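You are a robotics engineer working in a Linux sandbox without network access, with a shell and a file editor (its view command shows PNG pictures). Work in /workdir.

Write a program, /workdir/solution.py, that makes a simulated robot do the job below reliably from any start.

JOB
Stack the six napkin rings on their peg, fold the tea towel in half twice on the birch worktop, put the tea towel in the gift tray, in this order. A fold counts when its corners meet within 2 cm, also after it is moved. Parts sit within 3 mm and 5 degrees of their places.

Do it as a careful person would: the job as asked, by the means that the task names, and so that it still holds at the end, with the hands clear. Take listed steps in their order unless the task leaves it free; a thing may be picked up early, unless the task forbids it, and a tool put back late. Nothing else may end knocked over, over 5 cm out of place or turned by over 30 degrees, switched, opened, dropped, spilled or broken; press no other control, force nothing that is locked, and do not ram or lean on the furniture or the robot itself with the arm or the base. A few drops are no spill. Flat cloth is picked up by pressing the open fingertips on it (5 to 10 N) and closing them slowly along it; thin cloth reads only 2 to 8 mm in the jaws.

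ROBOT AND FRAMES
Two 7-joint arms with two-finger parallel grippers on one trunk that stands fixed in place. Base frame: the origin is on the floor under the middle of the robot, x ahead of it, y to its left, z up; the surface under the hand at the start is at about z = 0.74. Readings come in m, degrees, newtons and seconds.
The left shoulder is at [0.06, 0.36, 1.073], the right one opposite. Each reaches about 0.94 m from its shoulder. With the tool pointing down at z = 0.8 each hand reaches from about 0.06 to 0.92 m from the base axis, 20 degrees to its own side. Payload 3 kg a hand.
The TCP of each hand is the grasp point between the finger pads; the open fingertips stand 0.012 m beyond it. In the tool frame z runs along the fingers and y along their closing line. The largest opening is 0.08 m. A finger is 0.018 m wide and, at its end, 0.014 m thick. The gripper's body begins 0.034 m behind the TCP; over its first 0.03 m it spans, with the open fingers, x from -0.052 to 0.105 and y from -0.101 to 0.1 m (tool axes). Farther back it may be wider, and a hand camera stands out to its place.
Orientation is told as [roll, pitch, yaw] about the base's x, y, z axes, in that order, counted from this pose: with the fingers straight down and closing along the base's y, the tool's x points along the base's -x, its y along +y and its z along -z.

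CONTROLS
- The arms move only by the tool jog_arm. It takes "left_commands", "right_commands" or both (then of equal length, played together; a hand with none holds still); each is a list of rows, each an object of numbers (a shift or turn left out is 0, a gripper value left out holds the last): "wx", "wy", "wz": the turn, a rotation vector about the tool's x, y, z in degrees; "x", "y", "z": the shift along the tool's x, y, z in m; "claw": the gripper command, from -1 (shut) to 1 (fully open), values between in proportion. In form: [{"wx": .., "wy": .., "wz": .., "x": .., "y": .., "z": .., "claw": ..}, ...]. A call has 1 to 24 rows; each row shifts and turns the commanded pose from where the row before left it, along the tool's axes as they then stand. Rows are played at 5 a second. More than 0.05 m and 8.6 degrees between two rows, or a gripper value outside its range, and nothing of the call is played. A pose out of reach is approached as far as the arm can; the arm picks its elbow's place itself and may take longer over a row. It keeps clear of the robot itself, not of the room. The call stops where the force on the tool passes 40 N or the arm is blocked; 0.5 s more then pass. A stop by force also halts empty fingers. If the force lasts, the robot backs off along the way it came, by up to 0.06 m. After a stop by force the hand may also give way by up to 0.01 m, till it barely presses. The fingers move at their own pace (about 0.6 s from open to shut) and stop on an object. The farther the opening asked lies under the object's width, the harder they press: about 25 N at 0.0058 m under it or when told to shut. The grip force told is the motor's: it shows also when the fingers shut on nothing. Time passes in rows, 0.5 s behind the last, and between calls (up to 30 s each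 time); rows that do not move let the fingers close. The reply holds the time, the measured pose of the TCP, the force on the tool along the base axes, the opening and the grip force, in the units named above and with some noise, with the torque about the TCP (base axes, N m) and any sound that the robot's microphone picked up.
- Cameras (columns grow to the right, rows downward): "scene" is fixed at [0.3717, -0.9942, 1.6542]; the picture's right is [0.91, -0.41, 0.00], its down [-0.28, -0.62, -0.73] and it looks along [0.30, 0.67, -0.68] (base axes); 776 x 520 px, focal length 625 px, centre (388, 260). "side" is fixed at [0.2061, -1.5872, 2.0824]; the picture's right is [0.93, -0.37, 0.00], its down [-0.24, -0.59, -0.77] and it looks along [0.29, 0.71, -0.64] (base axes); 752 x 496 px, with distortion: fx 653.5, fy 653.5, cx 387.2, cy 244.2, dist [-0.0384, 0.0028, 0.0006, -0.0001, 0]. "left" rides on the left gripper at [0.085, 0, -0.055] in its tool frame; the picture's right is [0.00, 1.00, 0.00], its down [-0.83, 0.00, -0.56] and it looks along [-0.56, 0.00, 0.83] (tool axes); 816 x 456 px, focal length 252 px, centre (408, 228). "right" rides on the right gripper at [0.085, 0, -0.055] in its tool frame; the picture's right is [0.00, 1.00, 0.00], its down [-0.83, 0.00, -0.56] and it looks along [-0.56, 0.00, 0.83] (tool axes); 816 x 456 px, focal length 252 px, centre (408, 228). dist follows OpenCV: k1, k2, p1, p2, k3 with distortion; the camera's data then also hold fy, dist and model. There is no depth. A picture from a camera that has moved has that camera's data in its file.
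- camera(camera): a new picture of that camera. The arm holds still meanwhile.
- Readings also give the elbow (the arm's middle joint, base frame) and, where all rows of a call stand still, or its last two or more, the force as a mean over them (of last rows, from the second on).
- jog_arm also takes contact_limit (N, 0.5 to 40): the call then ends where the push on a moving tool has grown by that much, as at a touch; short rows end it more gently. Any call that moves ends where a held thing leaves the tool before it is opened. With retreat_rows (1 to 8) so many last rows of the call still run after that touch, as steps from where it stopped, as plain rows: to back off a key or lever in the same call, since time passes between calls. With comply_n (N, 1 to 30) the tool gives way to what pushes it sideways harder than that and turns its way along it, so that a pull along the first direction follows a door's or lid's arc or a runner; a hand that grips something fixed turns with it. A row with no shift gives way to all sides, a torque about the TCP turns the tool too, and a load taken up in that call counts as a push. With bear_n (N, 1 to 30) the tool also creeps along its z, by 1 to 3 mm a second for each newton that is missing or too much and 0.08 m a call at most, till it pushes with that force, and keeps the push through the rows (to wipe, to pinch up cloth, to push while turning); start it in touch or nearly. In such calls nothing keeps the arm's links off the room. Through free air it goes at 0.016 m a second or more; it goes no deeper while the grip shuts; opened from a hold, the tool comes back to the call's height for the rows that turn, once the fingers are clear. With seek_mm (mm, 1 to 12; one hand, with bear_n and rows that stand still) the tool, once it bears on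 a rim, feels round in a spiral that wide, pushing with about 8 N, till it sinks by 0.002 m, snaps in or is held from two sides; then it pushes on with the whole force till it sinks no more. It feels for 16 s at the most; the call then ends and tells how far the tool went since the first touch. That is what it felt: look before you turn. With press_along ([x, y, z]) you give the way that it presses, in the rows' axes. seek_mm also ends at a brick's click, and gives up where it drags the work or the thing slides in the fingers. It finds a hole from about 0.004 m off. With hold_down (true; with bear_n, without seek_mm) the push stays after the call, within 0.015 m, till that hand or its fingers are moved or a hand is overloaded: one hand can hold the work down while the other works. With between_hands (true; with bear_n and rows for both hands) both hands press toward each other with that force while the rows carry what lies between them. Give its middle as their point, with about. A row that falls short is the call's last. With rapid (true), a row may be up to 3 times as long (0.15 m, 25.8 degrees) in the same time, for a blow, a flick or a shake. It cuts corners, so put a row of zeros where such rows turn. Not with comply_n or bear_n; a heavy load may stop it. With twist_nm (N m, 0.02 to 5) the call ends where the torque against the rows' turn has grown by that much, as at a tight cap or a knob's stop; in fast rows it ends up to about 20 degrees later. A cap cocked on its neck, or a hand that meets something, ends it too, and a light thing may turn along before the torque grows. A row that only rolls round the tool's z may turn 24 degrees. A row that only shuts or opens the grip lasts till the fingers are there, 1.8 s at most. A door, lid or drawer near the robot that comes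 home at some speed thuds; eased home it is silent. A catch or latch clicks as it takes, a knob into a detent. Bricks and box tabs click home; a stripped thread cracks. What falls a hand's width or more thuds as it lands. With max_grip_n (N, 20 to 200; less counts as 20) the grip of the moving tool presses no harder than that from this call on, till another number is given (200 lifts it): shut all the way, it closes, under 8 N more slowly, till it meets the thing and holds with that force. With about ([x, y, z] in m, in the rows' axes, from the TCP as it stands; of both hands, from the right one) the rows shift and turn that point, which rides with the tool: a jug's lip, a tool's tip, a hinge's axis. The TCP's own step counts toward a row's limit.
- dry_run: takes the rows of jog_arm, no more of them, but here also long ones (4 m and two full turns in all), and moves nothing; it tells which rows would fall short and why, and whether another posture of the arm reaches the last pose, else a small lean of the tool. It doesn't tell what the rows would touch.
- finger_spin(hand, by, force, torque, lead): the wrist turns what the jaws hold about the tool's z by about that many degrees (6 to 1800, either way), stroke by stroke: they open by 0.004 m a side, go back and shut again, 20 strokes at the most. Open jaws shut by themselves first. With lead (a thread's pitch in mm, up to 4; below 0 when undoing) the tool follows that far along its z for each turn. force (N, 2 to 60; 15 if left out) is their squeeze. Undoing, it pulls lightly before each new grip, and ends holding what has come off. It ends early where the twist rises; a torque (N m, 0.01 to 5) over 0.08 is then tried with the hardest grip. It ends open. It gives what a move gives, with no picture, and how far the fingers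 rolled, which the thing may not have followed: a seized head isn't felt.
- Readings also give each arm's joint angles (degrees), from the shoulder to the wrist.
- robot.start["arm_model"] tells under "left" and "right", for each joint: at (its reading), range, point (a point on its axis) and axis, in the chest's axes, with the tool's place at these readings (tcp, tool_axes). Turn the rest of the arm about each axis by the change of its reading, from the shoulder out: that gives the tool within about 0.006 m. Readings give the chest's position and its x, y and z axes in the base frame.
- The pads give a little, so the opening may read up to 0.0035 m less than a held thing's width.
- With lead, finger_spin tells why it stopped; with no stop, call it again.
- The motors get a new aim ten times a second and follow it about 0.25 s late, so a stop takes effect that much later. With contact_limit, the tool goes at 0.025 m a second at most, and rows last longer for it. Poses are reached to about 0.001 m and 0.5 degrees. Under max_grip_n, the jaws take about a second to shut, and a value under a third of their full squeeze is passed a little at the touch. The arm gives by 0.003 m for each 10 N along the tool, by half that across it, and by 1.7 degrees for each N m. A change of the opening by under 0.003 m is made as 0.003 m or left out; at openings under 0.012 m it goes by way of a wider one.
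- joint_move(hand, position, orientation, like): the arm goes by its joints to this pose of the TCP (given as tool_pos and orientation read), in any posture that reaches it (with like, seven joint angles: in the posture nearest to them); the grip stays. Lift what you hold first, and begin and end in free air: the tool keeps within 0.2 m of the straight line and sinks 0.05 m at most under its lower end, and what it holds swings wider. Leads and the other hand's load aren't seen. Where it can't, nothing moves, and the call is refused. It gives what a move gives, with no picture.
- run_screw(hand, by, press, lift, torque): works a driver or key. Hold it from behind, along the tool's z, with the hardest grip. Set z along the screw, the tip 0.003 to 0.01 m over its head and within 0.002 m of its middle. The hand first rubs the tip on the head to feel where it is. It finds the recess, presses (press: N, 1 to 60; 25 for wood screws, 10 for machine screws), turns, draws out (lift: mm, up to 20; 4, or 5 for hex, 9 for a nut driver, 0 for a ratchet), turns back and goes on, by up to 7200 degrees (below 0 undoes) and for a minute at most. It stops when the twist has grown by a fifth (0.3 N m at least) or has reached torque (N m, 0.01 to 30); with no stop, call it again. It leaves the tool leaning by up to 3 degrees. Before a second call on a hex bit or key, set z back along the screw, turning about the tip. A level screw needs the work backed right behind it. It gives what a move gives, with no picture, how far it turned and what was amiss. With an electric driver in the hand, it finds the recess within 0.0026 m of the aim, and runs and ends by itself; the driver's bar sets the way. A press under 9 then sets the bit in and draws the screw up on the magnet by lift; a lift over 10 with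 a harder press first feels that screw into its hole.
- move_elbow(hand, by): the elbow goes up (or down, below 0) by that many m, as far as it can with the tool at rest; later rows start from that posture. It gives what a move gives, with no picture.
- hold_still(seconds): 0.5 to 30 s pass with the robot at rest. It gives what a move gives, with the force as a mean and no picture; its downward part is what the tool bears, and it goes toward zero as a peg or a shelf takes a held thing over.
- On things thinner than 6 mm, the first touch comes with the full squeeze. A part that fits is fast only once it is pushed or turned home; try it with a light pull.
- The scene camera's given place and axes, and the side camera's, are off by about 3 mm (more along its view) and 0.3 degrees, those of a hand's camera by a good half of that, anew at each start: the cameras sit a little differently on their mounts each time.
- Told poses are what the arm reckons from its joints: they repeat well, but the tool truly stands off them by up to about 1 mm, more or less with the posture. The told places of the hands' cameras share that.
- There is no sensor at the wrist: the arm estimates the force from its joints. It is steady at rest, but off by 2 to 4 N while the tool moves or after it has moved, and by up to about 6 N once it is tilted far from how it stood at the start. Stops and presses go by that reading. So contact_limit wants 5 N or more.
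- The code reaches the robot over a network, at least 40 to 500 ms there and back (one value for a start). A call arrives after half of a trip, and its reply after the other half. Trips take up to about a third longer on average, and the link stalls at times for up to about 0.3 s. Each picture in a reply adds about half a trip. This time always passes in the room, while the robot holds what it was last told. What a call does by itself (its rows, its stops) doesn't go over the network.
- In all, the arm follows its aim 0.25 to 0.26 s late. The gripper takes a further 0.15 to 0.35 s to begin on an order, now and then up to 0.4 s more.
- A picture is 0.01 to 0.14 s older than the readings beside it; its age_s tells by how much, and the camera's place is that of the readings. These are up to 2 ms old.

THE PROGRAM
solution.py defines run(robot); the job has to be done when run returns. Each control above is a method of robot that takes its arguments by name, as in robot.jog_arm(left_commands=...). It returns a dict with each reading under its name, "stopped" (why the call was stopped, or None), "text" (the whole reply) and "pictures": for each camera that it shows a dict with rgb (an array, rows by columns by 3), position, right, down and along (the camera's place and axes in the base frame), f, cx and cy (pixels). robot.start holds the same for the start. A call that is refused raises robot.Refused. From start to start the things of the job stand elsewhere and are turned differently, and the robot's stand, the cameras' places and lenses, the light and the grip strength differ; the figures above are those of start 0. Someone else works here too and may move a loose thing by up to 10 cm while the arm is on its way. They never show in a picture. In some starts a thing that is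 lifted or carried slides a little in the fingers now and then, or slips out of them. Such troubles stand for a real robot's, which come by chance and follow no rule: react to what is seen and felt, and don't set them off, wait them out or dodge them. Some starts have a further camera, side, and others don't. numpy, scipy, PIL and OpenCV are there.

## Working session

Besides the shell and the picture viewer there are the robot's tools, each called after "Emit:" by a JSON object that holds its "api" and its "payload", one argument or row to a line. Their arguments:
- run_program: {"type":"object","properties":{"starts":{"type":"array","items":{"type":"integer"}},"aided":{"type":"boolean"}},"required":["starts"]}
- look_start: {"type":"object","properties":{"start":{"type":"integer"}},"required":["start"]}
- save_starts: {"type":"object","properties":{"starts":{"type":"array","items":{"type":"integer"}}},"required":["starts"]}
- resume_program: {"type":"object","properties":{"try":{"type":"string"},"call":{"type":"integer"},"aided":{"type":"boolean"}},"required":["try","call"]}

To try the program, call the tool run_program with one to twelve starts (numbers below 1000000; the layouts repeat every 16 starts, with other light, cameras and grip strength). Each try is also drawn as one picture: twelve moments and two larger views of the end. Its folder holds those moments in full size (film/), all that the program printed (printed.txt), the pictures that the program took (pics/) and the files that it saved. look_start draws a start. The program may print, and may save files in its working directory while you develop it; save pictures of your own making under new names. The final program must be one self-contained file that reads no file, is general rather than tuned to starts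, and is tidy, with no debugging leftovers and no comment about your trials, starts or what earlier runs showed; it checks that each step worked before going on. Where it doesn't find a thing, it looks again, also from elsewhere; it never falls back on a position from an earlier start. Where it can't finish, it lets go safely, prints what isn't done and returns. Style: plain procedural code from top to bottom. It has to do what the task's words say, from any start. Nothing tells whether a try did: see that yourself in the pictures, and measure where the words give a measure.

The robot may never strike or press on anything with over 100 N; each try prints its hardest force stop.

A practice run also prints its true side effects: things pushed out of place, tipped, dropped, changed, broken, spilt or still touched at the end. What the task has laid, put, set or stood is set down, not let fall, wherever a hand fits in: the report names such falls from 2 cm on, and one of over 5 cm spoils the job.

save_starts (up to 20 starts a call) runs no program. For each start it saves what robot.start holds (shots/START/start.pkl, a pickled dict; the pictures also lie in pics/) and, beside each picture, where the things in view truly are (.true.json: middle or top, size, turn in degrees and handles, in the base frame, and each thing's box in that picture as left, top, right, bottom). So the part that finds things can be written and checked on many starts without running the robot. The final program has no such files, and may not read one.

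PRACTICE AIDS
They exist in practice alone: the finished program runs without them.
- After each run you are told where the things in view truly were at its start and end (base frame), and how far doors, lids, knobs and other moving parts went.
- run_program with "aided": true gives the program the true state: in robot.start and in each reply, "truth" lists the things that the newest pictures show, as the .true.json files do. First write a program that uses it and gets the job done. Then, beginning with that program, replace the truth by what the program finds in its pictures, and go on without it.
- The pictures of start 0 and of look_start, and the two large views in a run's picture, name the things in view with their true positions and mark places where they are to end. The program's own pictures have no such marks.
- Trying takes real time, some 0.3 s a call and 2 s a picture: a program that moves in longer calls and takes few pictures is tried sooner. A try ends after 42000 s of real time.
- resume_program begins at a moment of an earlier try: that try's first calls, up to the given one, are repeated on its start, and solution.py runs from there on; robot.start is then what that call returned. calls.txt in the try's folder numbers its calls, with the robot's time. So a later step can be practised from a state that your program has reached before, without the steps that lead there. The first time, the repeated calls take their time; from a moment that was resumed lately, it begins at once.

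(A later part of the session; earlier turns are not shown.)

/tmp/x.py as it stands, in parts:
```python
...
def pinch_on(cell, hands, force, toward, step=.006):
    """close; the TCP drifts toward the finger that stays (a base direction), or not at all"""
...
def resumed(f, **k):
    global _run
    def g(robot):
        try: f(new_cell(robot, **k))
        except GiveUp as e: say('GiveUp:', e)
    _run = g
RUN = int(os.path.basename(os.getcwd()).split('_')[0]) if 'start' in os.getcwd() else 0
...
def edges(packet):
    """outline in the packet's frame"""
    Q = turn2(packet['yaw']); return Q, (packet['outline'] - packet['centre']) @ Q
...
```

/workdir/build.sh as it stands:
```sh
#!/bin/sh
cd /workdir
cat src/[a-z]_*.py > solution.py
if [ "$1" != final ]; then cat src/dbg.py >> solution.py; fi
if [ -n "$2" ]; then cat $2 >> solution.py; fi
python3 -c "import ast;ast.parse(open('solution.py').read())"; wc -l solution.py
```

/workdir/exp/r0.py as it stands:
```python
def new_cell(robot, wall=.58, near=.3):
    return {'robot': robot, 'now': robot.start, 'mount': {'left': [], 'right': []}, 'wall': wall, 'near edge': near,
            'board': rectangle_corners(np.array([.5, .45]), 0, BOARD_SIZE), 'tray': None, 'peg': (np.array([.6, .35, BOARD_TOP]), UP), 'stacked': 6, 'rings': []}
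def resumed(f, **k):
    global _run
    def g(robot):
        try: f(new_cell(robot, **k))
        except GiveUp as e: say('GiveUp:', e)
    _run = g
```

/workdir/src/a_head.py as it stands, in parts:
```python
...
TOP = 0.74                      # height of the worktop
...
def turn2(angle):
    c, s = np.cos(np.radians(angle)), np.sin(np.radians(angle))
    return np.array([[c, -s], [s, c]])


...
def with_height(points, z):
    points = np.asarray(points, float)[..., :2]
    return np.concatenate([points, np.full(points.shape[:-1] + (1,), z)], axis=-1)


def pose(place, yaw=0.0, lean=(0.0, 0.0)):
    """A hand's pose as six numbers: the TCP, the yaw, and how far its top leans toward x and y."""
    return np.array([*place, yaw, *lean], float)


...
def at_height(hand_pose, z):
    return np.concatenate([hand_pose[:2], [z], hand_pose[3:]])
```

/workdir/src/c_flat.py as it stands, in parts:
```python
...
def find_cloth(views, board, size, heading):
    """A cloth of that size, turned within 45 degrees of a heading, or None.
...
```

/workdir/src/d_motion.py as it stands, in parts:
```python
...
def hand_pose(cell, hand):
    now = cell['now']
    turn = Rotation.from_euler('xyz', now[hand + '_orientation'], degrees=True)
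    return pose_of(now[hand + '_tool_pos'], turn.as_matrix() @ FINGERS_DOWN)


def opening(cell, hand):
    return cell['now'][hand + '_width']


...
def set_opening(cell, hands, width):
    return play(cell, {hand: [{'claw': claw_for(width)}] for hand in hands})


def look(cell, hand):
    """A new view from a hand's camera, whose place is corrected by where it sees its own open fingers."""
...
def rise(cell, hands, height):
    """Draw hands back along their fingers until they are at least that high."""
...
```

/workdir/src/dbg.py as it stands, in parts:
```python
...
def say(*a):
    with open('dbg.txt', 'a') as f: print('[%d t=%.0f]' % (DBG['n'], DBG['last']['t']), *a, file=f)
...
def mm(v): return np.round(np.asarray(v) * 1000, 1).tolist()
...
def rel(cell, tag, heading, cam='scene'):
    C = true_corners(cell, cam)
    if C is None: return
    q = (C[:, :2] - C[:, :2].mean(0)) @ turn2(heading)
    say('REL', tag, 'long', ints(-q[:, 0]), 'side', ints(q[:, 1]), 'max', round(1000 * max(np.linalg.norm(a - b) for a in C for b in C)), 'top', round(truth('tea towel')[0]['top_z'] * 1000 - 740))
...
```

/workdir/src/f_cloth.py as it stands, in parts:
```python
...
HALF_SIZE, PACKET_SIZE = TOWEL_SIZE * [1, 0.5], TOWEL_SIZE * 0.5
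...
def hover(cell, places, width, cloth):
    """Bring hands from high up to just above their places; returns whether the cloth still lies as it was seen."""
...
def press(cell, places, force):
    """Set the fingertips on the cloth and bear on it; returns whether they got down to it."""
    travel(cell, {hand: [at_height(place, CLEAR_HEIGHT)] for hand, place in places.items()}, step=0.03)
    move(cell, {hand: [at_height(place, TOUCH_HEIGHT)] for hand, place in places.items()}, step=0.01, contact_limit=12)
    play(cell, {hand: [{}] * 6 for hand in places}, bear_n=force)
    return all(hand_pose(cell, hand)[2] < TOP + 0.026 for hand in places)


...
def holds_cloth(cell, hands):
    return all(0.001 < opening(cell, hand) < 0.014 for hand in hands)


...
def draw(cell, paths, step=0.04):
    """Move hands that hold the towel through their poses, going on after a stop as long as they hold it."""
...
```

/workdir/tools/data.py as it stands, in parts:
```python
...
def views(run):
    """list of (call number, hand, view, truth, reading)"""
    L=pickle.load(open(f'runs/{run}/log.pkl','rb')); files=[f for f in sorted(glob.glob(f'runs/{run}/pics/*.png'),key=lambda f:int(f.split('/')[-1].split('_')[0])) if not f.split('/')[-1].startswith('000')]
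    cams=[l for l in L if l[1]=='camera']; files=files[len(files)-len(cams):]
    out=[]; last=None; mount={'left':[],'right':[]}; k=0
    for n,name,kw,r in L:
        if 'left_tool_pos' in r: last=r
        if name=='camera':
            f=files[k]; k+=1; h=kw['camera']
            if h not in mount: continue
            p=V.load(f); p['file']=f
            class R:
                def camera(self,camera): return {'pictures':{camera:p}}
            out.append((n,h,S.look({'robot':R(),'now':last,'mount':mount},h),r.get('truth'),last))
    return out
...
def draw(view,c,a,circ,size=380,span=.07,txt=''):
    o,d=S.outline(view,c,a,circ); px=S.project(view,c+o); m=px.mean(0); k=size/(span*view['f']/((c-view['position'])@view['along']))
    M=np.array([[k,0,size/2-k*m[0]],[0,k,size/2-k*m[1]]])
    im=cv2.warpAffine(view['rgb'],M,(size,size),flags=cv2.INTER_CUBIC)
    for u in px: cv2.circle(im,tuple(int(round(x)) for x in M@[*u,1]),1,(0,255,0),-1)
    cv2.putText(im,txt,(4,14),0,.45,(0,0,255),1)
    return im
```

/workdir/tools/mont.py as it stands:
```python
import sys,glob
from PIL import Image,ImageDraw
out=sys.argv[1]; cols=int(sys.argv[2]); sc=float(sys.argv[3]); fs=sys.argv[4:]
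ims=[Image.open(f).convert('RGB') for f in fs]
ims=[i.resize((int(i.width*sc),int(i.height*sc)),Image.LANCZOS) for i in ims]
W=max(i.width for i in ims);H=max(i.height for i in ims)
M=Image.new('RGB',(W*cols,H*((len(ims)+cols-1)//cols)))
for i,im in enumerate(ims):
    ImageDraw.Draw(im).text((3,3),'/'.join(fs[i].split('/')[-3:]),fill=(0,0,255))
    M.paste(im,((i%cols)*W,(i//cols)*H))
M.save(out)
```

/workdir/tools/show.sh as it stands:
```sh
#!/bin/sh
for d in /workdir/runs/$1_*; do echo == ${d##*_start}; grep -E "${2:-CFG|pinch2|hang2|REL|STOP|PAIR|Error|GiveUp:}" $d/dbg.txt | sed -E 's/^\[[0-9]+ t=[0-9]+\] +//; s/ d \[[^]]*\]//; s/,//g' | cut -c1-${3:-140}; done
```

```bash
cd /workdir; awk '/^def exp|^def transfer|^def grip/{p=1} p' runs/025_start654/solution.py | tail -60 | cut -c1-220
```

```text
        play(cell, {'right': [{}] * 4}, bear_n=5); anchored(cell, place, ahead, w, 5, False)
    else: set_opening(cell, ['right'], 0.03)
    rise(cell, ['right'], .86)
    travel(cell, {'right': [pose(with_height(cell['tray'][0] - [.04, 0], .95))]}, width=.08); rel(cell, 'end', last + 90 * side, 'right')
def corners_txt(cell, tag, heading):
    snap(cell); t = truth('tea towel')
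    if not t: return
    C = np.array(t[0]['own_corners']); q = (C[:, :2] - hand_pose(cell, 'right')[:2]) @ turn2(heading) * 1000
    say('  ', tag, 'across', np.round(q[:, 0]).astype(int).tolist(), 'along', np.round(q[:, 1]).astype(int).tolist(), 'z', np.round(C[:, 2] * 1000 - 740).astype(int).tolist(), 'w', mm(opening(cell, 'right')))
def one_fold(cell, middle, angle, end, A, length, w, force):
    """the right hand alone; angle is the direction across the crease"""
    travel(cell, {'left': [pose((0.45, 0.33, LOOK_HEIGHT))]})
    place = {'right': pose(with_height(middle, TOP), angle + 90)}
    hover(cell, place, w); pinch(cell, place, force); corners_txt(cell, 'pinch2', angle)
    top = TOP + length + .025; d = turn2(A)[:, 0]
    def st(back, z): return pose((*(end - back * d), z), A + 90)
    move(cell, {'right': [at_height(place['right'], top)]}, step=.015)
    move(cell, {'right': [st(length * 1.25 + .03, top)]}, step=.013)
    cell['now'] = cell['robot'].hold_still(seconds=1.0); corners_txt(cell, 'hang2', A); snap(cell, 'left')
    move(cell, {'right': [st(length * .85, TOP + length * .85), st(.04, .80), st(0, .765)]}, step=.016)
    set_opening(cell, ['right'], .035)
    move(cell, {'right': [st(-.035, .77), st(-.035, .8)]}, step=.015); rel(cell, 'free', A)
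    return end - length * .42 * d
def long_fold(cell, towel, w, off, half=.15):
    C = towel['corners']; Y = (90., -90.)
    across = unit(C[2] + C[1] - C[3] - C[0]); angle = np.degrees(np.arctan2(*across[::-1]))
    middle = C.mean(0) + off * across
    places = abreast(with_height(middle, TOP), half, angle, Y)
    hover(cell, places, w); pinch(cell, places, 8); stage(cell, 'pinch1')
    end = np.array([0.66, middle[1]])
    def st(back, z): return (end[0] - back, end[1], z, 0)
    carry(cell, [(*middle, TOP + .014, angle), (*middle, .93, angle)], half, Y, .015)
    carry(cell, [(*middle, .93, angle), st(.25, .93)], half, Y, .013)
    cell['now'] = cell['robot'].hold_still(seconds=1.0); stage(cell, 'hang1')
    carry(cell, [st(.25, .93), st(.15, .88), st(.04, .80), st(0, .765)], half, Y, .016)
    set_opening(cell, HANDS, 0.035)
    carry(cell, [st(0, .765), st(-.035, .77), st(-.035, .8)], half, Y, .015); stage(cell, 'PAIR')
    return end - [.07, 0]
def exp(cell):
    k = (START - 586) // 16 * 2 + (START % 16 == 14); mode = 'ABC'[k % 3]; j = k // 3
    t = [(0, .002, .04, 1), (0, .005, .045, 1), (0, 0.0, .035, 1), (0, .008, .04, 1)][j]
    say('CFG', mode, j, t)
    towel = flat(cell)
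    if mode == 'C':
        near = long_fold(cell, towel, (.08, .06)[j % 2], 0.0)
        towel = see_towel(cell, near, np.array([.168, .46]), range(-45, 46, 3)); C = towel['corners']
        d = unit(C[0] - C[3]); angle = np.degrees(np.arctan2(*d[::-1]))
        one_fold(cell, (C[0] + C[3]) / 2 + turn2(angle) @ [0, .082], angle, np.array([.56, -.075]), -90, .22, (.05, .07)[j // 2], 10)
        look_down(cell, np.array([.56, .03])); return
    fold1(cell, towel, lean=45)
    towel = see_towel(cell, np.array([.535, .02]), HALF_SIZE, range(-45, 46, 3))
    if mode == 'A': near = fold2(cell, towel, -.003, -.003, .027)
    else:
        C = towel['corners']; angle = np.degrees(np.arctan2(*(C[2] - C[3])[::-1]))
        middle = (C[2] + C[3]) / 2 + turn2(angle) @ [-.003, -.112]
        near = one_fold(cell, middle, angle, np.array([.68, middle[1]]), 0, .165, .08, 10)
    packet = see_towel(cell, near, PACKET_SIZE, range(-45, 46, 3))
    travel(cell, {'left': [pose((0.5, 0.33, LOOK_HEIGHT))]})
    transfer2(cell, packet, *t)
go(exp)
```

```bash
cd /workdir; awk '/^def transfer2/{p=1} /^def corners_txt/{p=0} p' runs/025_start654/solution.py | cut -c1-240; grep -n -A8 "^def anchored" runs/025_start654/solution.py | cut -c1-200; python3 tools/mont.py view/a.png 3 0.62 $(for s in 816 817 818 819 823 831; do ls runs/027_start$s/pics/*right.png | tail -1; done)
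```

```text
def transfer2(cell, packet, side, g, w, anchor, lift=.80):
    C = packet['corners']; yaw = np.degrees(np.arctan2(*(C[2] + C[3] - C[0] - C[1])[::-1])) - 90
    heading = yaw - 90 * side; d = turn2(heading)[:, 0]; length = .232 if side else .172
    q = (packet['outline'] - C.mean(0)) @ turn2(heading)
    front = np.median(q[(abs(q[:, 1]) < .02) & (q[:, 0] > 0), 0]); back = -np.percentile(q[:, 0], 1); say('front', round(front, 4), 'back', round(back, 4), 'heading', round(heading))
    centre, last = cell['tray'][0], cell['tray'][1] - 90; ahead = turn2(last)[:, 0]
    start = C.mean(axis=0) + (front - g) * d
    if not side:
        a = {'right': pose(with_height(C.mean(0) - .01 * d, TOP), heading)}; mid = centre - ahead * .27
        b = {'right': pose(with_height(mid - .01 * ahead, TOP), last)}
        hover(cell, a, .08); slide(cell, a, b); start = mid + (front - g) * ahead; heading = last; d = ahead
        place = pose(with_height(start, TOP), heading + 90); travel(cell, {'right': [at_height(place, .83)]}, width=w); press(cell, {'right': place}, 9)
    else:
        place = pose(with_height(start, TOP), heading + 90); hover(cell, {'right': place}, w); press(cell, {'right': place}, 6)
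        start = centre - ahead * (.125 + .025 + g); place = pose(with_height(start, TOP), last + 90)
        move(cell, {'right': [at_height(place, hand_pose(cell, 'right')[2])]}, step=.01, bear_n=6)
    rel(cell, 'slid', last + 90 * side)
    if anchor: anchored(cell, place, ahead, w, 9)
    else: pinch(cell, {'right': place}, 9)
    start = hand_pose(cell, 'right')[:2]; rel(cell, 'gripped', last + 90 * side); snap(cell, 'right')
    trail = back + front - g - w / 2 + .004
    stop = -.121 + trail + (.007 if side else .035)
    path = [pose(with_height(start, lift), last + 90)] + [pose(with_height(centre + way * ahead, z), last + 90) for way, z in ((-.09, lift), (stop - .05, lift - .01), (stop, .768))]
    move(cell, {'right': path}, step=0.01); rel(cell, 'in', last + 90 * side)
    if side:
        play(cell, {'right': [{}] * 4}, bear_n=5); anchored(cell, place, ahead, w, 5, False)
    else: set_opening(cell, ['right'], 0.03)
    rise(cell, ['right'], .86)
    travel(cell, {'right': [pose(with_height(cell['tray'][0] - [.04, 0], .95))]}, width=.08); rel(cell, 'end', last + 90 * side, 'right')
1246:def anchored(cell, place, d, w, force, closing=True):
1247-    s = -np.sign(axes_of(place)[:2, 1] @ d); rows = []
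1248-    if closing:
1249-        for g in np.arange(w - .006, .009, -.006): rows += [{'y': float(s * .003)}, {'claw': claw_for(g)}]
1250-        play(cell, {'right': rows + [{'claw': -1.0}, {}]}, bear_n=force)
1251-        if opening(cell, 'right') > .014 or cell['now']['stopped']: play(cell, {'right': [{'claw': -1.0}, {}]}, bear_n=force)
1252-    else:
1253-        for g in np.arange(.012, w + .001, .008): rows += [{'y': float(-s * .004)}, {'claw': claw_for(g)}]
1254-        play(cell, {'right': rows}, bear_n=force)
```

View /workdir/view/a.png

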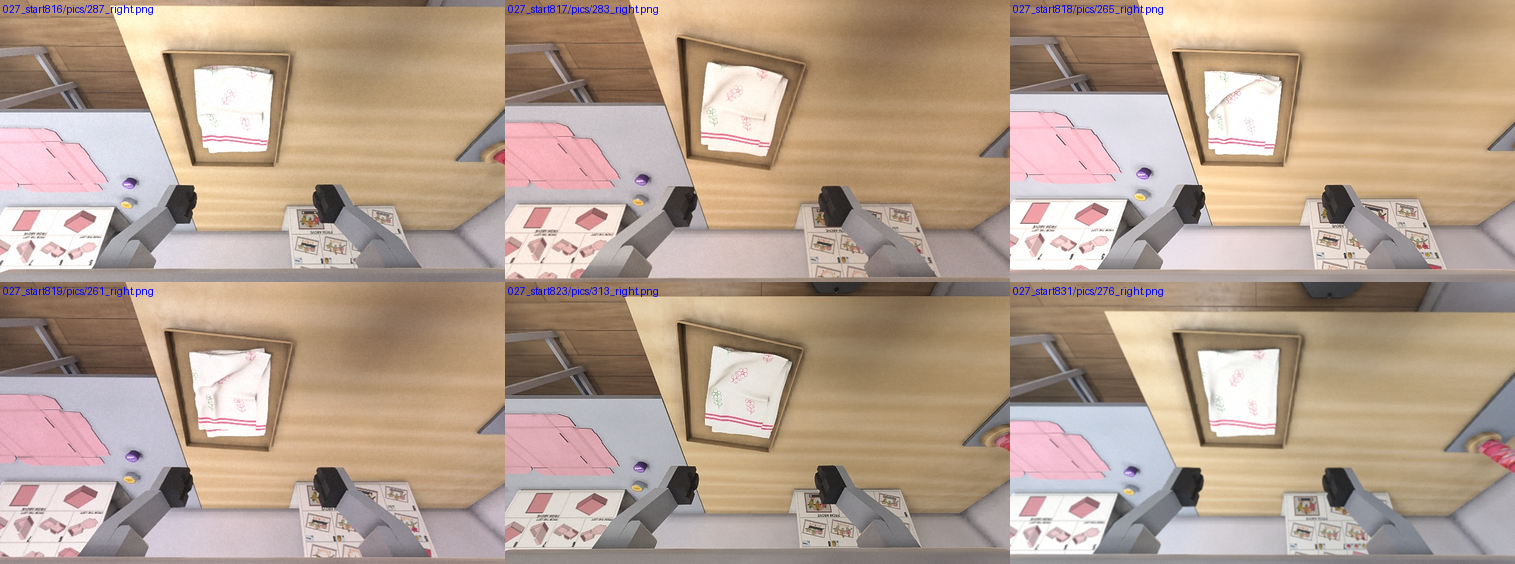

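```bash
cd /workdir; cat >> exp/c0.py <<'EOF'
def grip_trial(cell, packet, g, w=.045, force=9, aside=0.0, lean=0.0, back=0.0, lift=.06, step=.006):
    Q, q = edges(packet); tip = np.median(q[(abs(q[:, 1] - aside) < .015) & (q[:, 0] > .04), 0])
    say('CFG', g, w, force, aside, lean, back, lift); yaw = packet['yaw']; d = Q[:, 0]
    place = {'right': pose(with_height(packet['centre'] + Q @ [tip - g + w / 2, aside], TOP), yaw + 90, lean * d)}
    hover(cell, place, w, packet); press(cell, place, force)
    pinch_on(cell, ['right'], force, -d, step); say('W', mm(opening(cell, 'right'))); rel(cell, 'gripped', yaw, 'right')
    if not holds_cloth(cell, ['right']): return False
    centre, heading = cell['tray'][0], cell['tray'][1] - 90; ahead, left = turn2(heading).T; last = .072
    path = [pose(with_height(centre + onward * ahead + aside * left, TOP + height), heading + 90, -back * ahead) for onward, height in ((-0.09, lift), (last - 0.05, lift - .01), (last, 0.028))]
    path[-1][4:] = 0
    draw(cell, {'right': [at_height(hand_pose(cell, 'right'), TOP + lift - .02)] + path}, step=0.01)
    set_opening(cell, ['right'], 0.035); rise(cell, ['right'], .86); rel(cell, 'end', heading, 'right')
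    return True
EOF
cat exp/y0.py exp/r0.py exp/c0.py - > /tmp/x.py <<'EOF'
def f(cell):
    cell['near edge'] = .25; cell['tray'] = (np.array([.5, -.346]), -6.)
    packet = find_cloth([look(cell, 'right')], cell['board'], PACKET_SIZE, -96)
    grip_trial(cell, packet, **[dict(g=.026), dict(g=.022), dict(g=.028, lean=7), dict(g=.028, aside=.04)][RUN - 37])
resumed(f)
EOF
./build.sh dbg /tmp/x.py
```

```text
1591 solution.py
```

Emit:
{"api": "resume_program", "payload": {
  "try": "035_start906",
  "call": 94,
  "aided": true
}}

```text
start 906: the program ran to its end; ended at 203 s after 8 calls; force stops 0; side effects: fair towel is still touched; picture: runs/037_start906/film.png
truly, at the start (base frame, m): napkin ring middle [0.302, 0.423, 0.758], turned 164.0 degrees; napkin ring middle [0.28, 0.531, 0.754], turned 173.0 degrees; napkin ring middle [0.397, 0.393, 0.758], turned -40.0 degrees; napkin ring middle [0.404, 0.497, 0.758], turned -60.0 degrees; napkin ring middle [0.469, 0.359, 0.754], turned -175.0 degrees; napkin ring middle [0.483, 0.531, 0.758], turned 170.0 degrees; tea towel middle [0.664, 0.173, 0.741], its own corners [[0.82, 0.418, 0.741], [0.484, 0.395, 0.752], [0.512, -0.063, 0.741], [0.845, -0.041, 0.747]], 100% lying open; birch worktop top [0.648, 0.09, 0.74], turned -90.0 degrees; gift tray top [0.5, -0.344, 0.744], turned -96.0 degrees; wooden peg middle [0.57, 0.455, 0.818], turned -90.0 degrees; ring board middle [0.453, 0.455, 0.744], turned -90.0 degrees
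truly, at the end (base frame, m): napkin ring middle [0.302, 0.423, 0.758], turned 164.0 degrees; napkin ring middle [0.28, 0.531, 0.754], turned 173.0 degrees; napkin ring middle [0.397, 0.393, 0.758], turned -40.0 degrees; napkin ring middle [0.404, 0.497, 0.758], turned -60.0 degrees; napkin ring middle [0.469, 0.359, 0.754], turned -174.0 degrees; napkin ring middle [0.483, 0.531, 0.758], turned 170.0 degrees; tea towel middle [0.526, -0.067, 0.744], its own corners [[0.65, -0.011, 0.741], [0.639, -0.008, 0.746], [0.642, 0.003, 0.744], [0.651, 0.001, 0.743]], 27% lying open; birch worktop top [0.648, 0.09, 0.74], turned -90.0 degrees; gift tray top [0.5, -0.344, 0.744], turned -96.0 degrees; gift tray middle [0.5, -0.344, 0.752], turned -96.0 degrees; wooden peg middle [0.57, 0.455, 0.818], turned -90.0 degrees; ring board middle [0.453, 0.455, 0.744], turned -90.0 degrees
```

Emit:
{"api": "resume_program", "payload": {
  "try": "035_start906",
  "call": 94,
  "aided": true
}}

```text
start 906: the program ran to its end; ended at 202 s after 8 calls; force stops 0; side effects: fair towel is still touched; picture: runs/038_start906/film.png
truly, at the start (base frame, m): napkin ring middle [0.302, 0.423, 0.758], turned 164.0 degrees; napkin ring middle [0.28, 0.531, 0.754], turned 173.0 degrees; napkin ring middle [0.397, 0.393, 0.758], turned -40.0 degrees; napkin ring middle [0.404, 0.497, 0.758], turned -60.0 degrees; napkin ring middle [0.469, 0.359, 0.754], turned -175.0 degrees; napkin ring middle [0.483, 0.531, 0.758], turned 170.0 degrees; tea towel middle [0.664, 0.173, 0.741], its own corners [[0.82, 0.418, 0.741], [0.484, 0.395, 0.752], [0.512, -0.063, 0.741], [0.845, -0.041, 0.747]], 100% lying open; birch worktop top [0.648, 0.09, 0.74], turned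 -90.0 degrees; gift tray top [0.5, -0.344, 0.744], turned -96.0 degrees; wooden peg middle [0.57, 0.455, 0.818], turned -90.0 degrees; ring board middle [0.453, 0.455, 0.744], turned -90.0 degrees
truly, at the end (base frame, m): napkin ring middle [0.302, 0.423, 0.758], turned 164.0 degrees; napkin ring middle [0.28, 0.531, 0.754], turned 173.0 degrees; napkin ring middle [0.397, 0.393, 0.758], turned -40.0 degrees; napkin ring middle [0.404, 0.497, 0.758], turned -60.0 degrees; napkin ring middle [0.469, 0.359, 0.754], turned -174.0 degrees; napkin ring middle [0.483, 0.531, 0.758], turned 170.0 degrees; tea towel middle [0.525, -0.069, 0.744], its own corners [[0.649, -0.012, 0.741], [0.638, -0.009, 0.746], [0.642, 0.002, 0.744], [0.65, 0.0, 0.743]], 27% lying open; birch worktop top [0.648, 0.09, 0.74], turned -90.0 degrees; gift tray top [0.5, -0.344, 0.744], turned -96.0 degrees; gift tray middle [0.5, -0.344, 0.752], turned -96.0 degrees; wooden peg middle [0.57, 0.455, 0.818], turned -90.0 degrees; ring board middle [0.453, 0.455, 0.744], turned -90.0 degrees
```

Emit:
{"api": "resume_program", "payload": {
  "try": "035_start906",
  "call": 94,
  "aided": true
}}

```text
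start 906: the program ran to its end; ended at 216 s after 13 calls; force stops 0; side effects: none; picture: runs/039_start906/film.png
truly, at the start (base frame, m): napkin ring middle [0.302, 0.423, 0.758], turned 164.0 degrees; napkin ring middle [0.28, 0.531, 0.754], turned 173.0 degrees; napkin ring middle [0.397, 0.393, 0.758], turned -40.0 degrees; napkin ring middle [0.404, 0.497, 0.758], turned -60.0 degrees; napkin ring middle [0.469, 0.359, 0.754], turned -175.0 degrees; napkin ring middle [0.483, 0.531, 0.758], turned 170.0 degrees; tea towel middle [0.664, 0.173, 0.741], its own corners [[0.82, 0.418, 0.741], [0.484, 0.395, 0.752], [0.512, -0.063, 0.741], [0.845, -0.041, 0.747]], 100% lying open; birch worktop top [0.648, 0.09, 0.74], turned -90.0 degrees; gift tray top [0.5, -0.344, 0.744], turned -96.0 degrees; wooden peg middle [0.57, 0.455, 0.818], turned -90.0 degrees; ring board middle [0.453, 0.455, 0.744], turned -90.0 degrees
truly, at the end (base frame, m): napkin ring middle [0.302, 0.423, 0.758], turned 164.0 degrees; napkin ring middle [0.28, 0.531, 0.754], turned 173.0 degrees; napkin ring middle [0.397, 0.393, 0.758], turned -40.0 degrees; napkin ring middle [0.404, 0.497, 0.758], turned -60.0 degrees; napkin ring middle [0.469, 0.359, 0.754], turned -174.0 degrees; napkin ring middle [0.483, 0.531, 0.758], turned 170.0 degrees; tea towel middle [0.497, -0.347, 0.748], its own corners [[0.626, -0.293, 0.745], [0.611, -0.3, 0.75], [0.617, -0.286, 0.748], [0.626, -0.288, 0.747]], 27% lying open; birch worktop top [0.648, 0.09, 0.74], turned -90.0 degrees; gift tray top [0.5, -0.344, 0.744], turned -96.0 degrees; gift tray middle [0.5, -0.344, 0.752], turned -96.0 degrees; wooden peg middle [0.57, 0.455, 0.818], turned -90.0 degrees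; ink pot middle [0.703, -0.665, 0.75], turned -90.0 degrees; ring board middle [0.453, 0.455, 0.744], turned -90.0 degrees; pink box inner wall middle [0.628, -0.767, 0.741], turned to 0.0 degrees (shut 90.0, open 0.0); pink box wall top middle [0.628, -0.793, 0.741], turned to -0.0 degrees (shut 90.0, open 0.0); pink box right front ear middle [0.519, -0.816, 0.741], turned to -0.0 degrees (shut 90.0, open 0.0)
truly, parts that move: pink box inner wall turns from 90 (shut) to 0 (open) degrees: 0 at the start, 0 to 0 on the way, 0 at the end; pink box wall top turns from 90 (shut) to 0 (open) degrees: -0 at the start, -0 to -0 on the way, -0 at the end; pink box right front ear turns from 90 (shut) to 0 (open) degrees: -0 at the start, -0 to -0 on the way, -0 at the end; pink box front wall turns from 90 (shut) to 0 (open) degrees: -0 at the start, -0 to -0 on the way, -0 at the end
```

Emit:
{"api": "resume_program", "payload": {
  "try": "035_start906",
  "call": 94,
  "aided": true
}}

```text
start 906: the program ran to its end; ended at 218 s after 13 calls; force stops 0; side effects: none; picture: runs/040_start906/film.png
truly, at the start (base frame, m): napkin ring middle [0.302, 0.423, 0.758], turned 164.0 degrees; napkin ring middle [0.28, 0.531, 0.754], turned 173.0 degrees; napkin ring middle [0.397, 0.393, 0.758], turned -40.0 degrees; napkin ring middle [0.404, 0.497, 0.758], turned -60.0 degrees; napkin ring middle [0.469, 0.359, 0.754], turned -175.0 degrees; napkin ring middle [0.483, 0.531, 0.758], turned 170.0 degrees; tea towel middle [0.664, 0.173, 0.741], its own corners [[0.82, 0.418, 0.741], [0.484, 0.395, 0.752], [0.512, -0.063, 0.741], [0.845, -0.041, 0.747]], 100% lying open; birch worktop top [0.648, 0.09, 0.74], turned -90.0 degrees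; gift tray top [0.5, -0.344, 0.744], turned -96.0 degrees; wooden peg middle [0.57, 0.455, 0.818], turned -90.0 degrees; ring board middle [0.453, 0.455, 0.744], turned -90.0 degrees
truly, at the end (base frame, m): napkin ring middle [0.302, 0.423, 0.758], turned 164.0 degrees; napkin ring middle [0.28, 0.531, 0.754], turned 173.0 degrees; napkin ring middle [0.397, 0.393, 0.758], turned -40.0 degrees; napkin ring middle [0.404, 0.497, 0.758], turned -60.0 degrees; napkin ring middle [0.469, 0.359, 0.754], turned -174.0 degrees; napkin ring middle [0.483, 0.531, 0.758], turned 170.0 degrees; tea towel middle [0.514, -0.326, 0.749], its own corners [[0.646, -0.289, 0.745], [0.638, -0.32, 0.751], [0.642, -0.277, 0.748], [0.65, -0.279, 0.747]], 27% lying open; birch worktop top [0.648, 0.09, 0.74], turned -90.0 degrees; gift tray top [0.5, -0.344, 0.744], turned -96.0 degrees; gift tray middle [0.5, -0.344, 0.752], turned -96.0 degrees; wooden peg middle [0.57, 0.455, 0.818], turned -90.0 degrees; ink pot middle [0.703, -0.665, 0.75], turned -90.0 degrees; ring board middle [0.453, 0.455, 0.744], turned -90.0 degrees; pink box inner wall middle [0.628, -0.767, 0.741], turned to 0.0 degrees (shut 90.0, open 0.0); pink box wall top middle [0.628, -0.793, 0.741], turned to -0.0 degrees (shut 90.0, open 0.0); pink box right front ear middle [0.519, -0.816, 0.741], turned to -0.0 degrees (shut 90.0, open 0.0)
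truly, parts that move: pink box inner wall turns from 90 (shut) to 0 (open) degrees: 0 at the start, 0 to 0 on the way, 0 at the end; pink box wall top turns from 90 (shut) to 0 (open) degrees: -0 at the start, -0 to -0 on the way, -0 at the end; pink box right front ear turns from 90 (shut) to 0 (open) degrees: -0 at the start, -0 to -0 on the way, -0 at the end; pink box front wall turns from 90 (shut) to 0 (open) degrees: -0 at the start, -0 to -0 on the way, -0 at the end
```

```bash
cd /workdir; for r in 037 038 039 040; do tools/show.sh $r "CFG 0|REL|W |Give|Error|STOP"; done
```

```text
== 906
CFG 0.026 0.045 9 0.0 0.0 0.0 0.06
W 0.0
REL gripped long [-7 -5 6 5] side [5 -6 -4 5] max 16 top 37
== 906
CFG 0.022 0.045 9 0.0 0.0 0.0 0.06
W 0.0
REL gripped long [-7 -5 6 5] side [5 -6 -3 5] max 16 top 37
== 906
CFG 0.028 0.045 9 0.0 7 0.0 0.06
W 2.9
REL gripped long [-7 -6 7 6] side [5 -6 -4 5] max 17 top 36
REL end long [-1 -9 5 4] side [6 -8 -4 6] max 19 top 32
== 906
CFG 0.028 0.045 9 0.04 0.0 0.0 0.06
W 2.5
REL gripped long [-5 -10 8 7] side [5 -4 -5 4] max 18 top 36
REL end long [2 -29 14 13] side [2 -3 -3 5] max 43 top 44
```

```bash
cd /workdir; python3 - <<'EOF'
import glob,re,numpy as np
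rows=[]
for d in sorted(glob.glob('runs/02[2-9]_*')):
    try: L=open(d+'/dbg.txt').read().splitlines()
    except: continue
    p=[l for l in L if ' pinch2 ' in l and 'across' in l]; r=[l for l in L if 'REL free' in l]; h=[l for l in L if ' hang2 ' in l]; pr=[l for l in L if ' PAIR c0' in l]
    if not p or not r: continue
    def g(l,k):
        m=re.search(r' '+k+r' (\[[-\d., ]+\])',l); return np.array(eval(m.group(1))) if m else None
    lo,si=g(r[-1],'long'),g(r[-1],'side'); s=(si[0]+si[3]-si[1]-si[2])/2
    if abs(lo).max()>25 or abs(si).max()>30: continue
    cfg=re.sub(r"[{}' ]",'',[l for l in L if 'CFG' in l][-1].split('CFG')[-1])[:28] if any('CFG' in l for l in L) else ''
    f=lambda v:'' if v is None else ' '.join('%g'%x for x in v)
    print(d[6:].replace('start',''),cfg.ljust(28),'s%5.1f'%s,'out%4d in%4d'%(si[0]-si[1],si[3]-si[2]),'| lo',f(lo),'| w',f(g(p[-1],'w')),'| ac',f(g(p[-1],'across')),'|',f(g(h[-1],'w')) if h else '')
EOF
```

```text
22_302 (0,0.04,0.143,1,1)(10,0.025, s  1.5 out  10 in  -7 | lo -22 1 10 11 | w 5 7.4 | ac 126 -132 -137 141 | 4.8 7.1
22_330 (0,0.044,0.143,1,1)(10,0.025 s -3.0 out   1 in  -7 | lo -9 9 15 -15 | w 9 7.1 | ac 134 -139 -144 121 | 7.7 6.2
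22_334 (-0.003,0.04,0.143,0,1)(10,0 s -6.0 out   1 in -13 | lo -12 0 8 4 | w 4.6 4 | ac 125 -129 -135 128 | 4.6 4
22_346 (0,0.036,0.143,1,1)(10,0.018 s-15.0 out -15 in -15 | lo -9 -2 6 5 | w 4.2 8.5 | ac 135 -128 -133 137 | 4.2 8.3
22_362 (0,0.04,0.138,1,0)(10,0.025, s -1.5 out   0 in  -3 | lo -5 -2 2 5 | w 7.7 7.7 | ac 132 -131 -135 135 | 6.2 4
22_366 (0,0.044,0.143,2,0)(10,0.025 s  6.0 out   7 in   5 | lo -12 3 13 -4 | w 5.1 6.9 | ac 129 -130 -139 129 | 3.9 6.6
22_378 (-0.003,0.04,0.143,1,0)(10,0 s -3.5 out  -2 in  -5 | lo -14 5 12 -3 | w 10.8 7.4 | ac 138 -136 -143 137 | 4.3 7.2
22_382 (0,0.036,0.143,0,0)(10,0.035 s-12.5 out -10 in -15 | lo -7 -2 3 5 | w 7.2 8.4 | ac 134 -130 -133 134 | 6.3 8.1
23_398 1                            s -6.0 out  -5 in  -7 | lo -6 -2 3 6 | w 7 4 | ac 135 -129 -134 136 | 6.5 3.7
23_414 3w:0.068                     s  0.5 out   2 in  -1 | lo -17 5 15 -3 | w 12.5 9 | ac 139 -141 -144 139 | 12.5 7.4
23_430 1hr:0.06                     s-17.5 out -15 in -20 | lo -6 -4 4 7 | w 7.4 7 | ac 132 -130 -134 135 | 6.6 6.7
23_446 3hr:0.01                     s -5.0 out  -6 in  -4 | lo -10 -2 6 7 | w 6.3 8.5 | ac 137 -129 -133 137 | 5 4
24_490 45(0,0,0.02)(1,0.035,0.05,1) s-11.0 out  -9 in -13 | lo -5 -2 3 5 | w 8.3 8.1 | ac 132 -132 -136 134 | 7.7 6.6
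24_494 0(-0.004,-0.004,0.02)(1,0.04 s-12.5 out -13 in -12 | lo -5 -6 4 6 | w 6.8 4.1 | ac 135 -128 -133 137 | 6.5 4.1
24_506 0(0.004,0.004,0.02)(0,0.012, s  9.5 out  12 in   7 | lo -21 11 19 -10 | w 6.7 5.9 | ac 124 -137 -141 125 | 6.1 5.8
24_510 45(0,-0.005,0.05)(1,0.035,0. s 12.0 out  13 in  11 | lo -9 -1 7 3 | w 6.8 6.2 | ac 131 -131 -136 131 | 3.7 3.2
24_522 0(0,0.005,0.05)(1,0.045,0.07 s  4.5 out   8 in   1 | lo -21 1 10 9 | w 5.3 7 | ac 138 -136 -141 150 | 3.8 2.9
24_526 0(-0.004,-0.004,0.05)(0,0.02 s  8.0 out  10 in   6 | lo -8 -4 6 6 | w 7.2 4.6 | ac 134 -129 -137 136 | 6.8 4.2
24_538 45(0.004,0.004,0.05)(1,0.035 s -4.5 out   0 in  -9 | lo -17 5 14 -3 | w 5.3 4.2 | ac 128 -137 -144 131 | 4.6 3.8
24_542 0(0,0,0.02)(1,0.04,0.06,0)   s 12.5 out  13 in  12 | lo -22 11 20 -10 | w 4.1 7.2 | ac 122 -138 -144 125 | 4.1 7
24_554 0(0,-0.005,0.05)(0,0.012,0.0 s  7.5 out  14 in   1 | lo -11 1 8 2 | w 6 7.5 | ac 136 -131 -132 135 | 3.9 7.2
24_558 45(0.004,0.004,0.02)(1,0.035 s  9.5 out  10 in   9 | lo -21 10 19 -9 | w 7.4 7 | ac 125 -136 -140 127 | 6.9 5.2
24_570 0(-0.004,-0.004,0.02)(1,0.04 s -0.5 out   1 in  -2 | lo -6 -5 6 7 | w 7.2 5.5 | ac 134 -128 -133 136 | 7 3.4
24_574 0(0,0.005,0.05)(0,0.022,0.06 s -5.5 out  -1 in -10 | lo -11 8 7 -3 | w 11 3.3 | ac 131 -132 -134 132 | 8.6 3.1
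25_586 A0(0,0.002,0.04,1)           s 13.5 out  16 in  11 | lo -7 -3 4 7 | w 7 4.8 | ac 136 -127 -131 137 | 6.6 3.7
25_590 B0(0,0.002,0.04,1)           s 28.5 out  29 in  28 | lo -13 8 17 -12 | w  | ac 141 -129 -138 139 | 
25_606 A1(0,0.005,0.045,1)          s-10.0 out  -8 in -12 | lo -4 -4 4 5 | w 6.8 4.7 | ac 135 -129 -134 135 | 6.8 4.3
25_634 A2(0,0.0,0.035,1)            s  2.5 out   5 in   0 | lo -5 -4 4 5 | w 6.8 6.5 | ac 133 -130 -134 134 | 6.5 3.4
25_650 C2(0,0.0,0.035,1)            s 10.5 out   3 in  18 | lo 18 6 -17 -7 | w  | ac -208 -198 200 177 | 
25_654 A3(0,0.008,0.04,1)           s -0.5 out   1 in  -2 | lo -5 -6 5 8 | w 7.1 3.5 | ac 135 -127 -131 138 | 5.9 3.5
26_812 lean:60.0,off:-0.0035,depth: s  3.5 out   5 in   2 | lo -7 -5 5 6 | w 6.9 10.9 | ac 136 -125 -130 138 | 
27_816 lean:60.0,off:-0.003,depth:0 s -0.5 out   3 in  -4 | lo -9 -4 6 6 | w 7.4 6.4 | ac 138 -126 -130 140 | 
27_817 lean:60.0,off:-0.003,depth:0 s 15.5 out  19 in  12 | lo -5 -7 4 6 | w 6.7 5 | ac 133 -129 -134 134 | 
27_818 lean:60.0,off:-0.003,depth:0 s  8.5 out  13 in   4 | lo -9 -4 6 5 | w 6.7 7.2 | ac 133 -128 -133 135 | 
27_819 lean:60.0,off:-0.003,depth:0 s-11.0 out -12 in -10 | lo -10 -6 7 8 | w 6.6 3.8 | ac 135 -127 -131 137 | 
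27_820 lean:60.0,off:-0.003,depth:0 s  1.5 out   3 in   0 | lo -5 -6 4 8 | w 7 8.6 | ac 134 -128 -133 137 | 
27_821 lean:60.0,off:-0.003,depth:0 s  1.5 out   3 in   0 | lo -5 -5 4 7 | w 6.8 3.6 | ac 135 -128 -133 136 | 
27_822 lean:60.0,off:-0.003,depth:0 s  3.5 out   8 in  -1 | lo -7 -2 4 5 | w 7.2 5 | ac 134 -131 -131 139 | 
27_823 lean:60.0,off:-0.003,depth:0 s 15.5 out  18 in  13 | lo -5 -6 4 6 | w 6.9 6.3 | ac 135 -128 -133 136 | 
27_827 lean:60.0,off:-0.003,depth:0 s  8.5 out  11 in   6 | lo -8 -4 5 5 | w 6.2 3.7 | ac 135 -127 -132 138 | 
27_829 lean:60.0,off:-0.003,depth:0 s-12.5 out -10 in -15 | lo -8 -4 6 8 | w 6.9 8.1 | ac 135 -127 -133 136 | 
27_831 lean:60.0,off:-0.003,depth:0 s  3.5 out   3 in   4 | lo -5 -5 5 7 | w 6.6 5.9 | ac 135 -128 -132 137 | 
29_906 (0.07,-0.003)                s 10.5 out  12 in   9 | lo -7 -3 7 5 | w 6.7 7 | ac 136 -127 -131 138 | 
29_910 (0.085,-0.003)               s -2.5 out   2 in  -7 | lo -13 -3 7 8 | w 7 3.3 | ac 134 -127 -131 135 | 
29_922 (0.06,-0.003)                s  7.5 out   9 in   6 | lo -6 -4 6 4 | w 6.5 5 | ac 136 -126 -130 138 | 
29_926 (0.015,-0.003)               s -4.5 out  -5 in  -4 | lo -3 -5 2 8 | w 7.1 7.4 | ac 134 -129 -134 136 | 
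```

```bash
cd /workdir; cat tools/data.py | head -40; cat > /tmp/v.py <<'EOF'
import sys,glob,re,json,numpy as np,cv2
sys.path.insert(0,'tools')
from PIL import Image
out=[]
for s in sys.argv[2:]:
    d='runs/%s_start%s'%(sys.argv[1],s); L=open(d+'/dbg.txt').read().splitlines()
    k=[i for i,l in enumerate(L) if 'see [168' in l][0]; n=int(L[k][1:].split()[0])
    c=np.array(eval(re.search(r'230\] (\[.*?\])',L[k]).group(1)))/1000
    import pickle; log=pickle.load(open(d+'/log.pkl','rb'))
    cams=[x for x in log if x[1]=='camera' and x[2]['camera']=='right']; idx=[i for i,x in enumerate(cams) if x[0]<=n][-1]
    fs=sorted(glob.glob(d+'/pics/*_right.png')); f=fs[idx+len(fs)-len(cams)]
    im=np.array(Image.open(f).convert('RGB')); j=json.load(open(f[:-3]+'json'))
    g=np.stack(np.meshgrid(c[0]+np.arange(.11,-.11,-.0005),c[1]+np.arange(.14,-.14,-.0005),indexing='ij'),-1); g=np.concatenate([g,np.full(g.shape[:2]+(1,),.745)],-1)-j['position']
    u=j['cx']+j['f']*(g@j['right'])/(g@j['along'])-.5; v=j['cy']+j['f']*(g@j['down'])/(g@j['along'])-.5
    t=cv2.remap(im,u.astype('f4'),v.astype('f4'),cv2.INTER_CUBIC); t=(255*(t/255.)**2.5).astype('u1'); cv2.putText(t,s,(5,20),0,.7,(0,0,255),2); out.append(t)
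while len(out)%3: out.append(out[0]*0)
Image.fromarray(np.vstack([np.hstack(out[i:i+3]) for i in range(0,len(out),3)])).save('view/a.png')
EOF
python3 /tmp/v.py 027 817 823 818 819 829 816 821 831 820
```

```text
import sys,pickle,glob,json; sys.path.insert(0,'tools'); sys.path.insert(0,'.')
import numpy as np, cv2, v as V
from PIL import Image
import importlib.util,types
S=types.ModuleType('S'); exec(''.join(open(f).read() for f in sorted(glob.glob('/workdir/src/[a-z]_*.py'))),S.__dict__)
np.set_printoptions(suppress=True,precision=4,linewidth=200)
def views(run):
    """list of (call number, hand, view, truth, reading)"""
    L=pickle.load(open(f'runs/{run}/log.pkl','rb')); files=[f for f in sorted(glob.glob(f'runs/{run}/pics/*.png'),key=lambda f:int(f.split('/')[-1].split('_')[0])) if not f.split('/')[-1].startswith('000')]
    cams=[l for l in L if l[1]=='camera']; files=files[len(files)-len(cams):]
    out=[]; last=None; mount={'left':[],'right':[]}; k=0
    for n,name,kw,r in L:
        if 'left_tool_pos' in r: last=r
        if name=='camera':
            f=files[k]; k+=1; h=kw['camera']
            if h not in mount: continue
            p=V.load(f); p['file']=f
            class R:
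                def camera(self,camera): return {'pictures':{camera:p}}
            out.append((n,h,S.look({'robot':R(),'now':last,'mount':mount},h),r.get('truth'),last))
    return out
def sheet(ims,cols,out):
    h=max(i.shape[0] for i in ims); w=max(i.shape[1] for i in ims); M=np.zeros((h*((len(ims)+cols-1)//cols),w*cols,3),np.uint8)
    for i,im in enumerate(ims): M[i//cols*h:i//cols*h+im.shape[0],i%cols*w:i%cols*w+im.shape[1]]=im
    Image.fromarray(M).save(out)
def draw(view,c,a,circ,size=380,span=.07,txt=''):
    o,d=S.outline(view,c,a,circ); px=S.project(view,c+o); m=px.mean(0); k=size/(span*view['f']/((c-view['position'])@view['along']))
    M=np.array([[k,0,size/2-k*m[0]],[0,k,size/2-k*m[1]]])
    im=cv2.warpAffine(view['rgb'],M,(size,size),flags=cv2.INTER_CUBIC)
    for u in px: cv2.circle(im,tuple(int(round(x)) for x in M@[*u,1]),1,(0,255,0),-1)
    cv2.putText(im,txt,(4,14),0,.45,(0,0,255),1)
    return im
```

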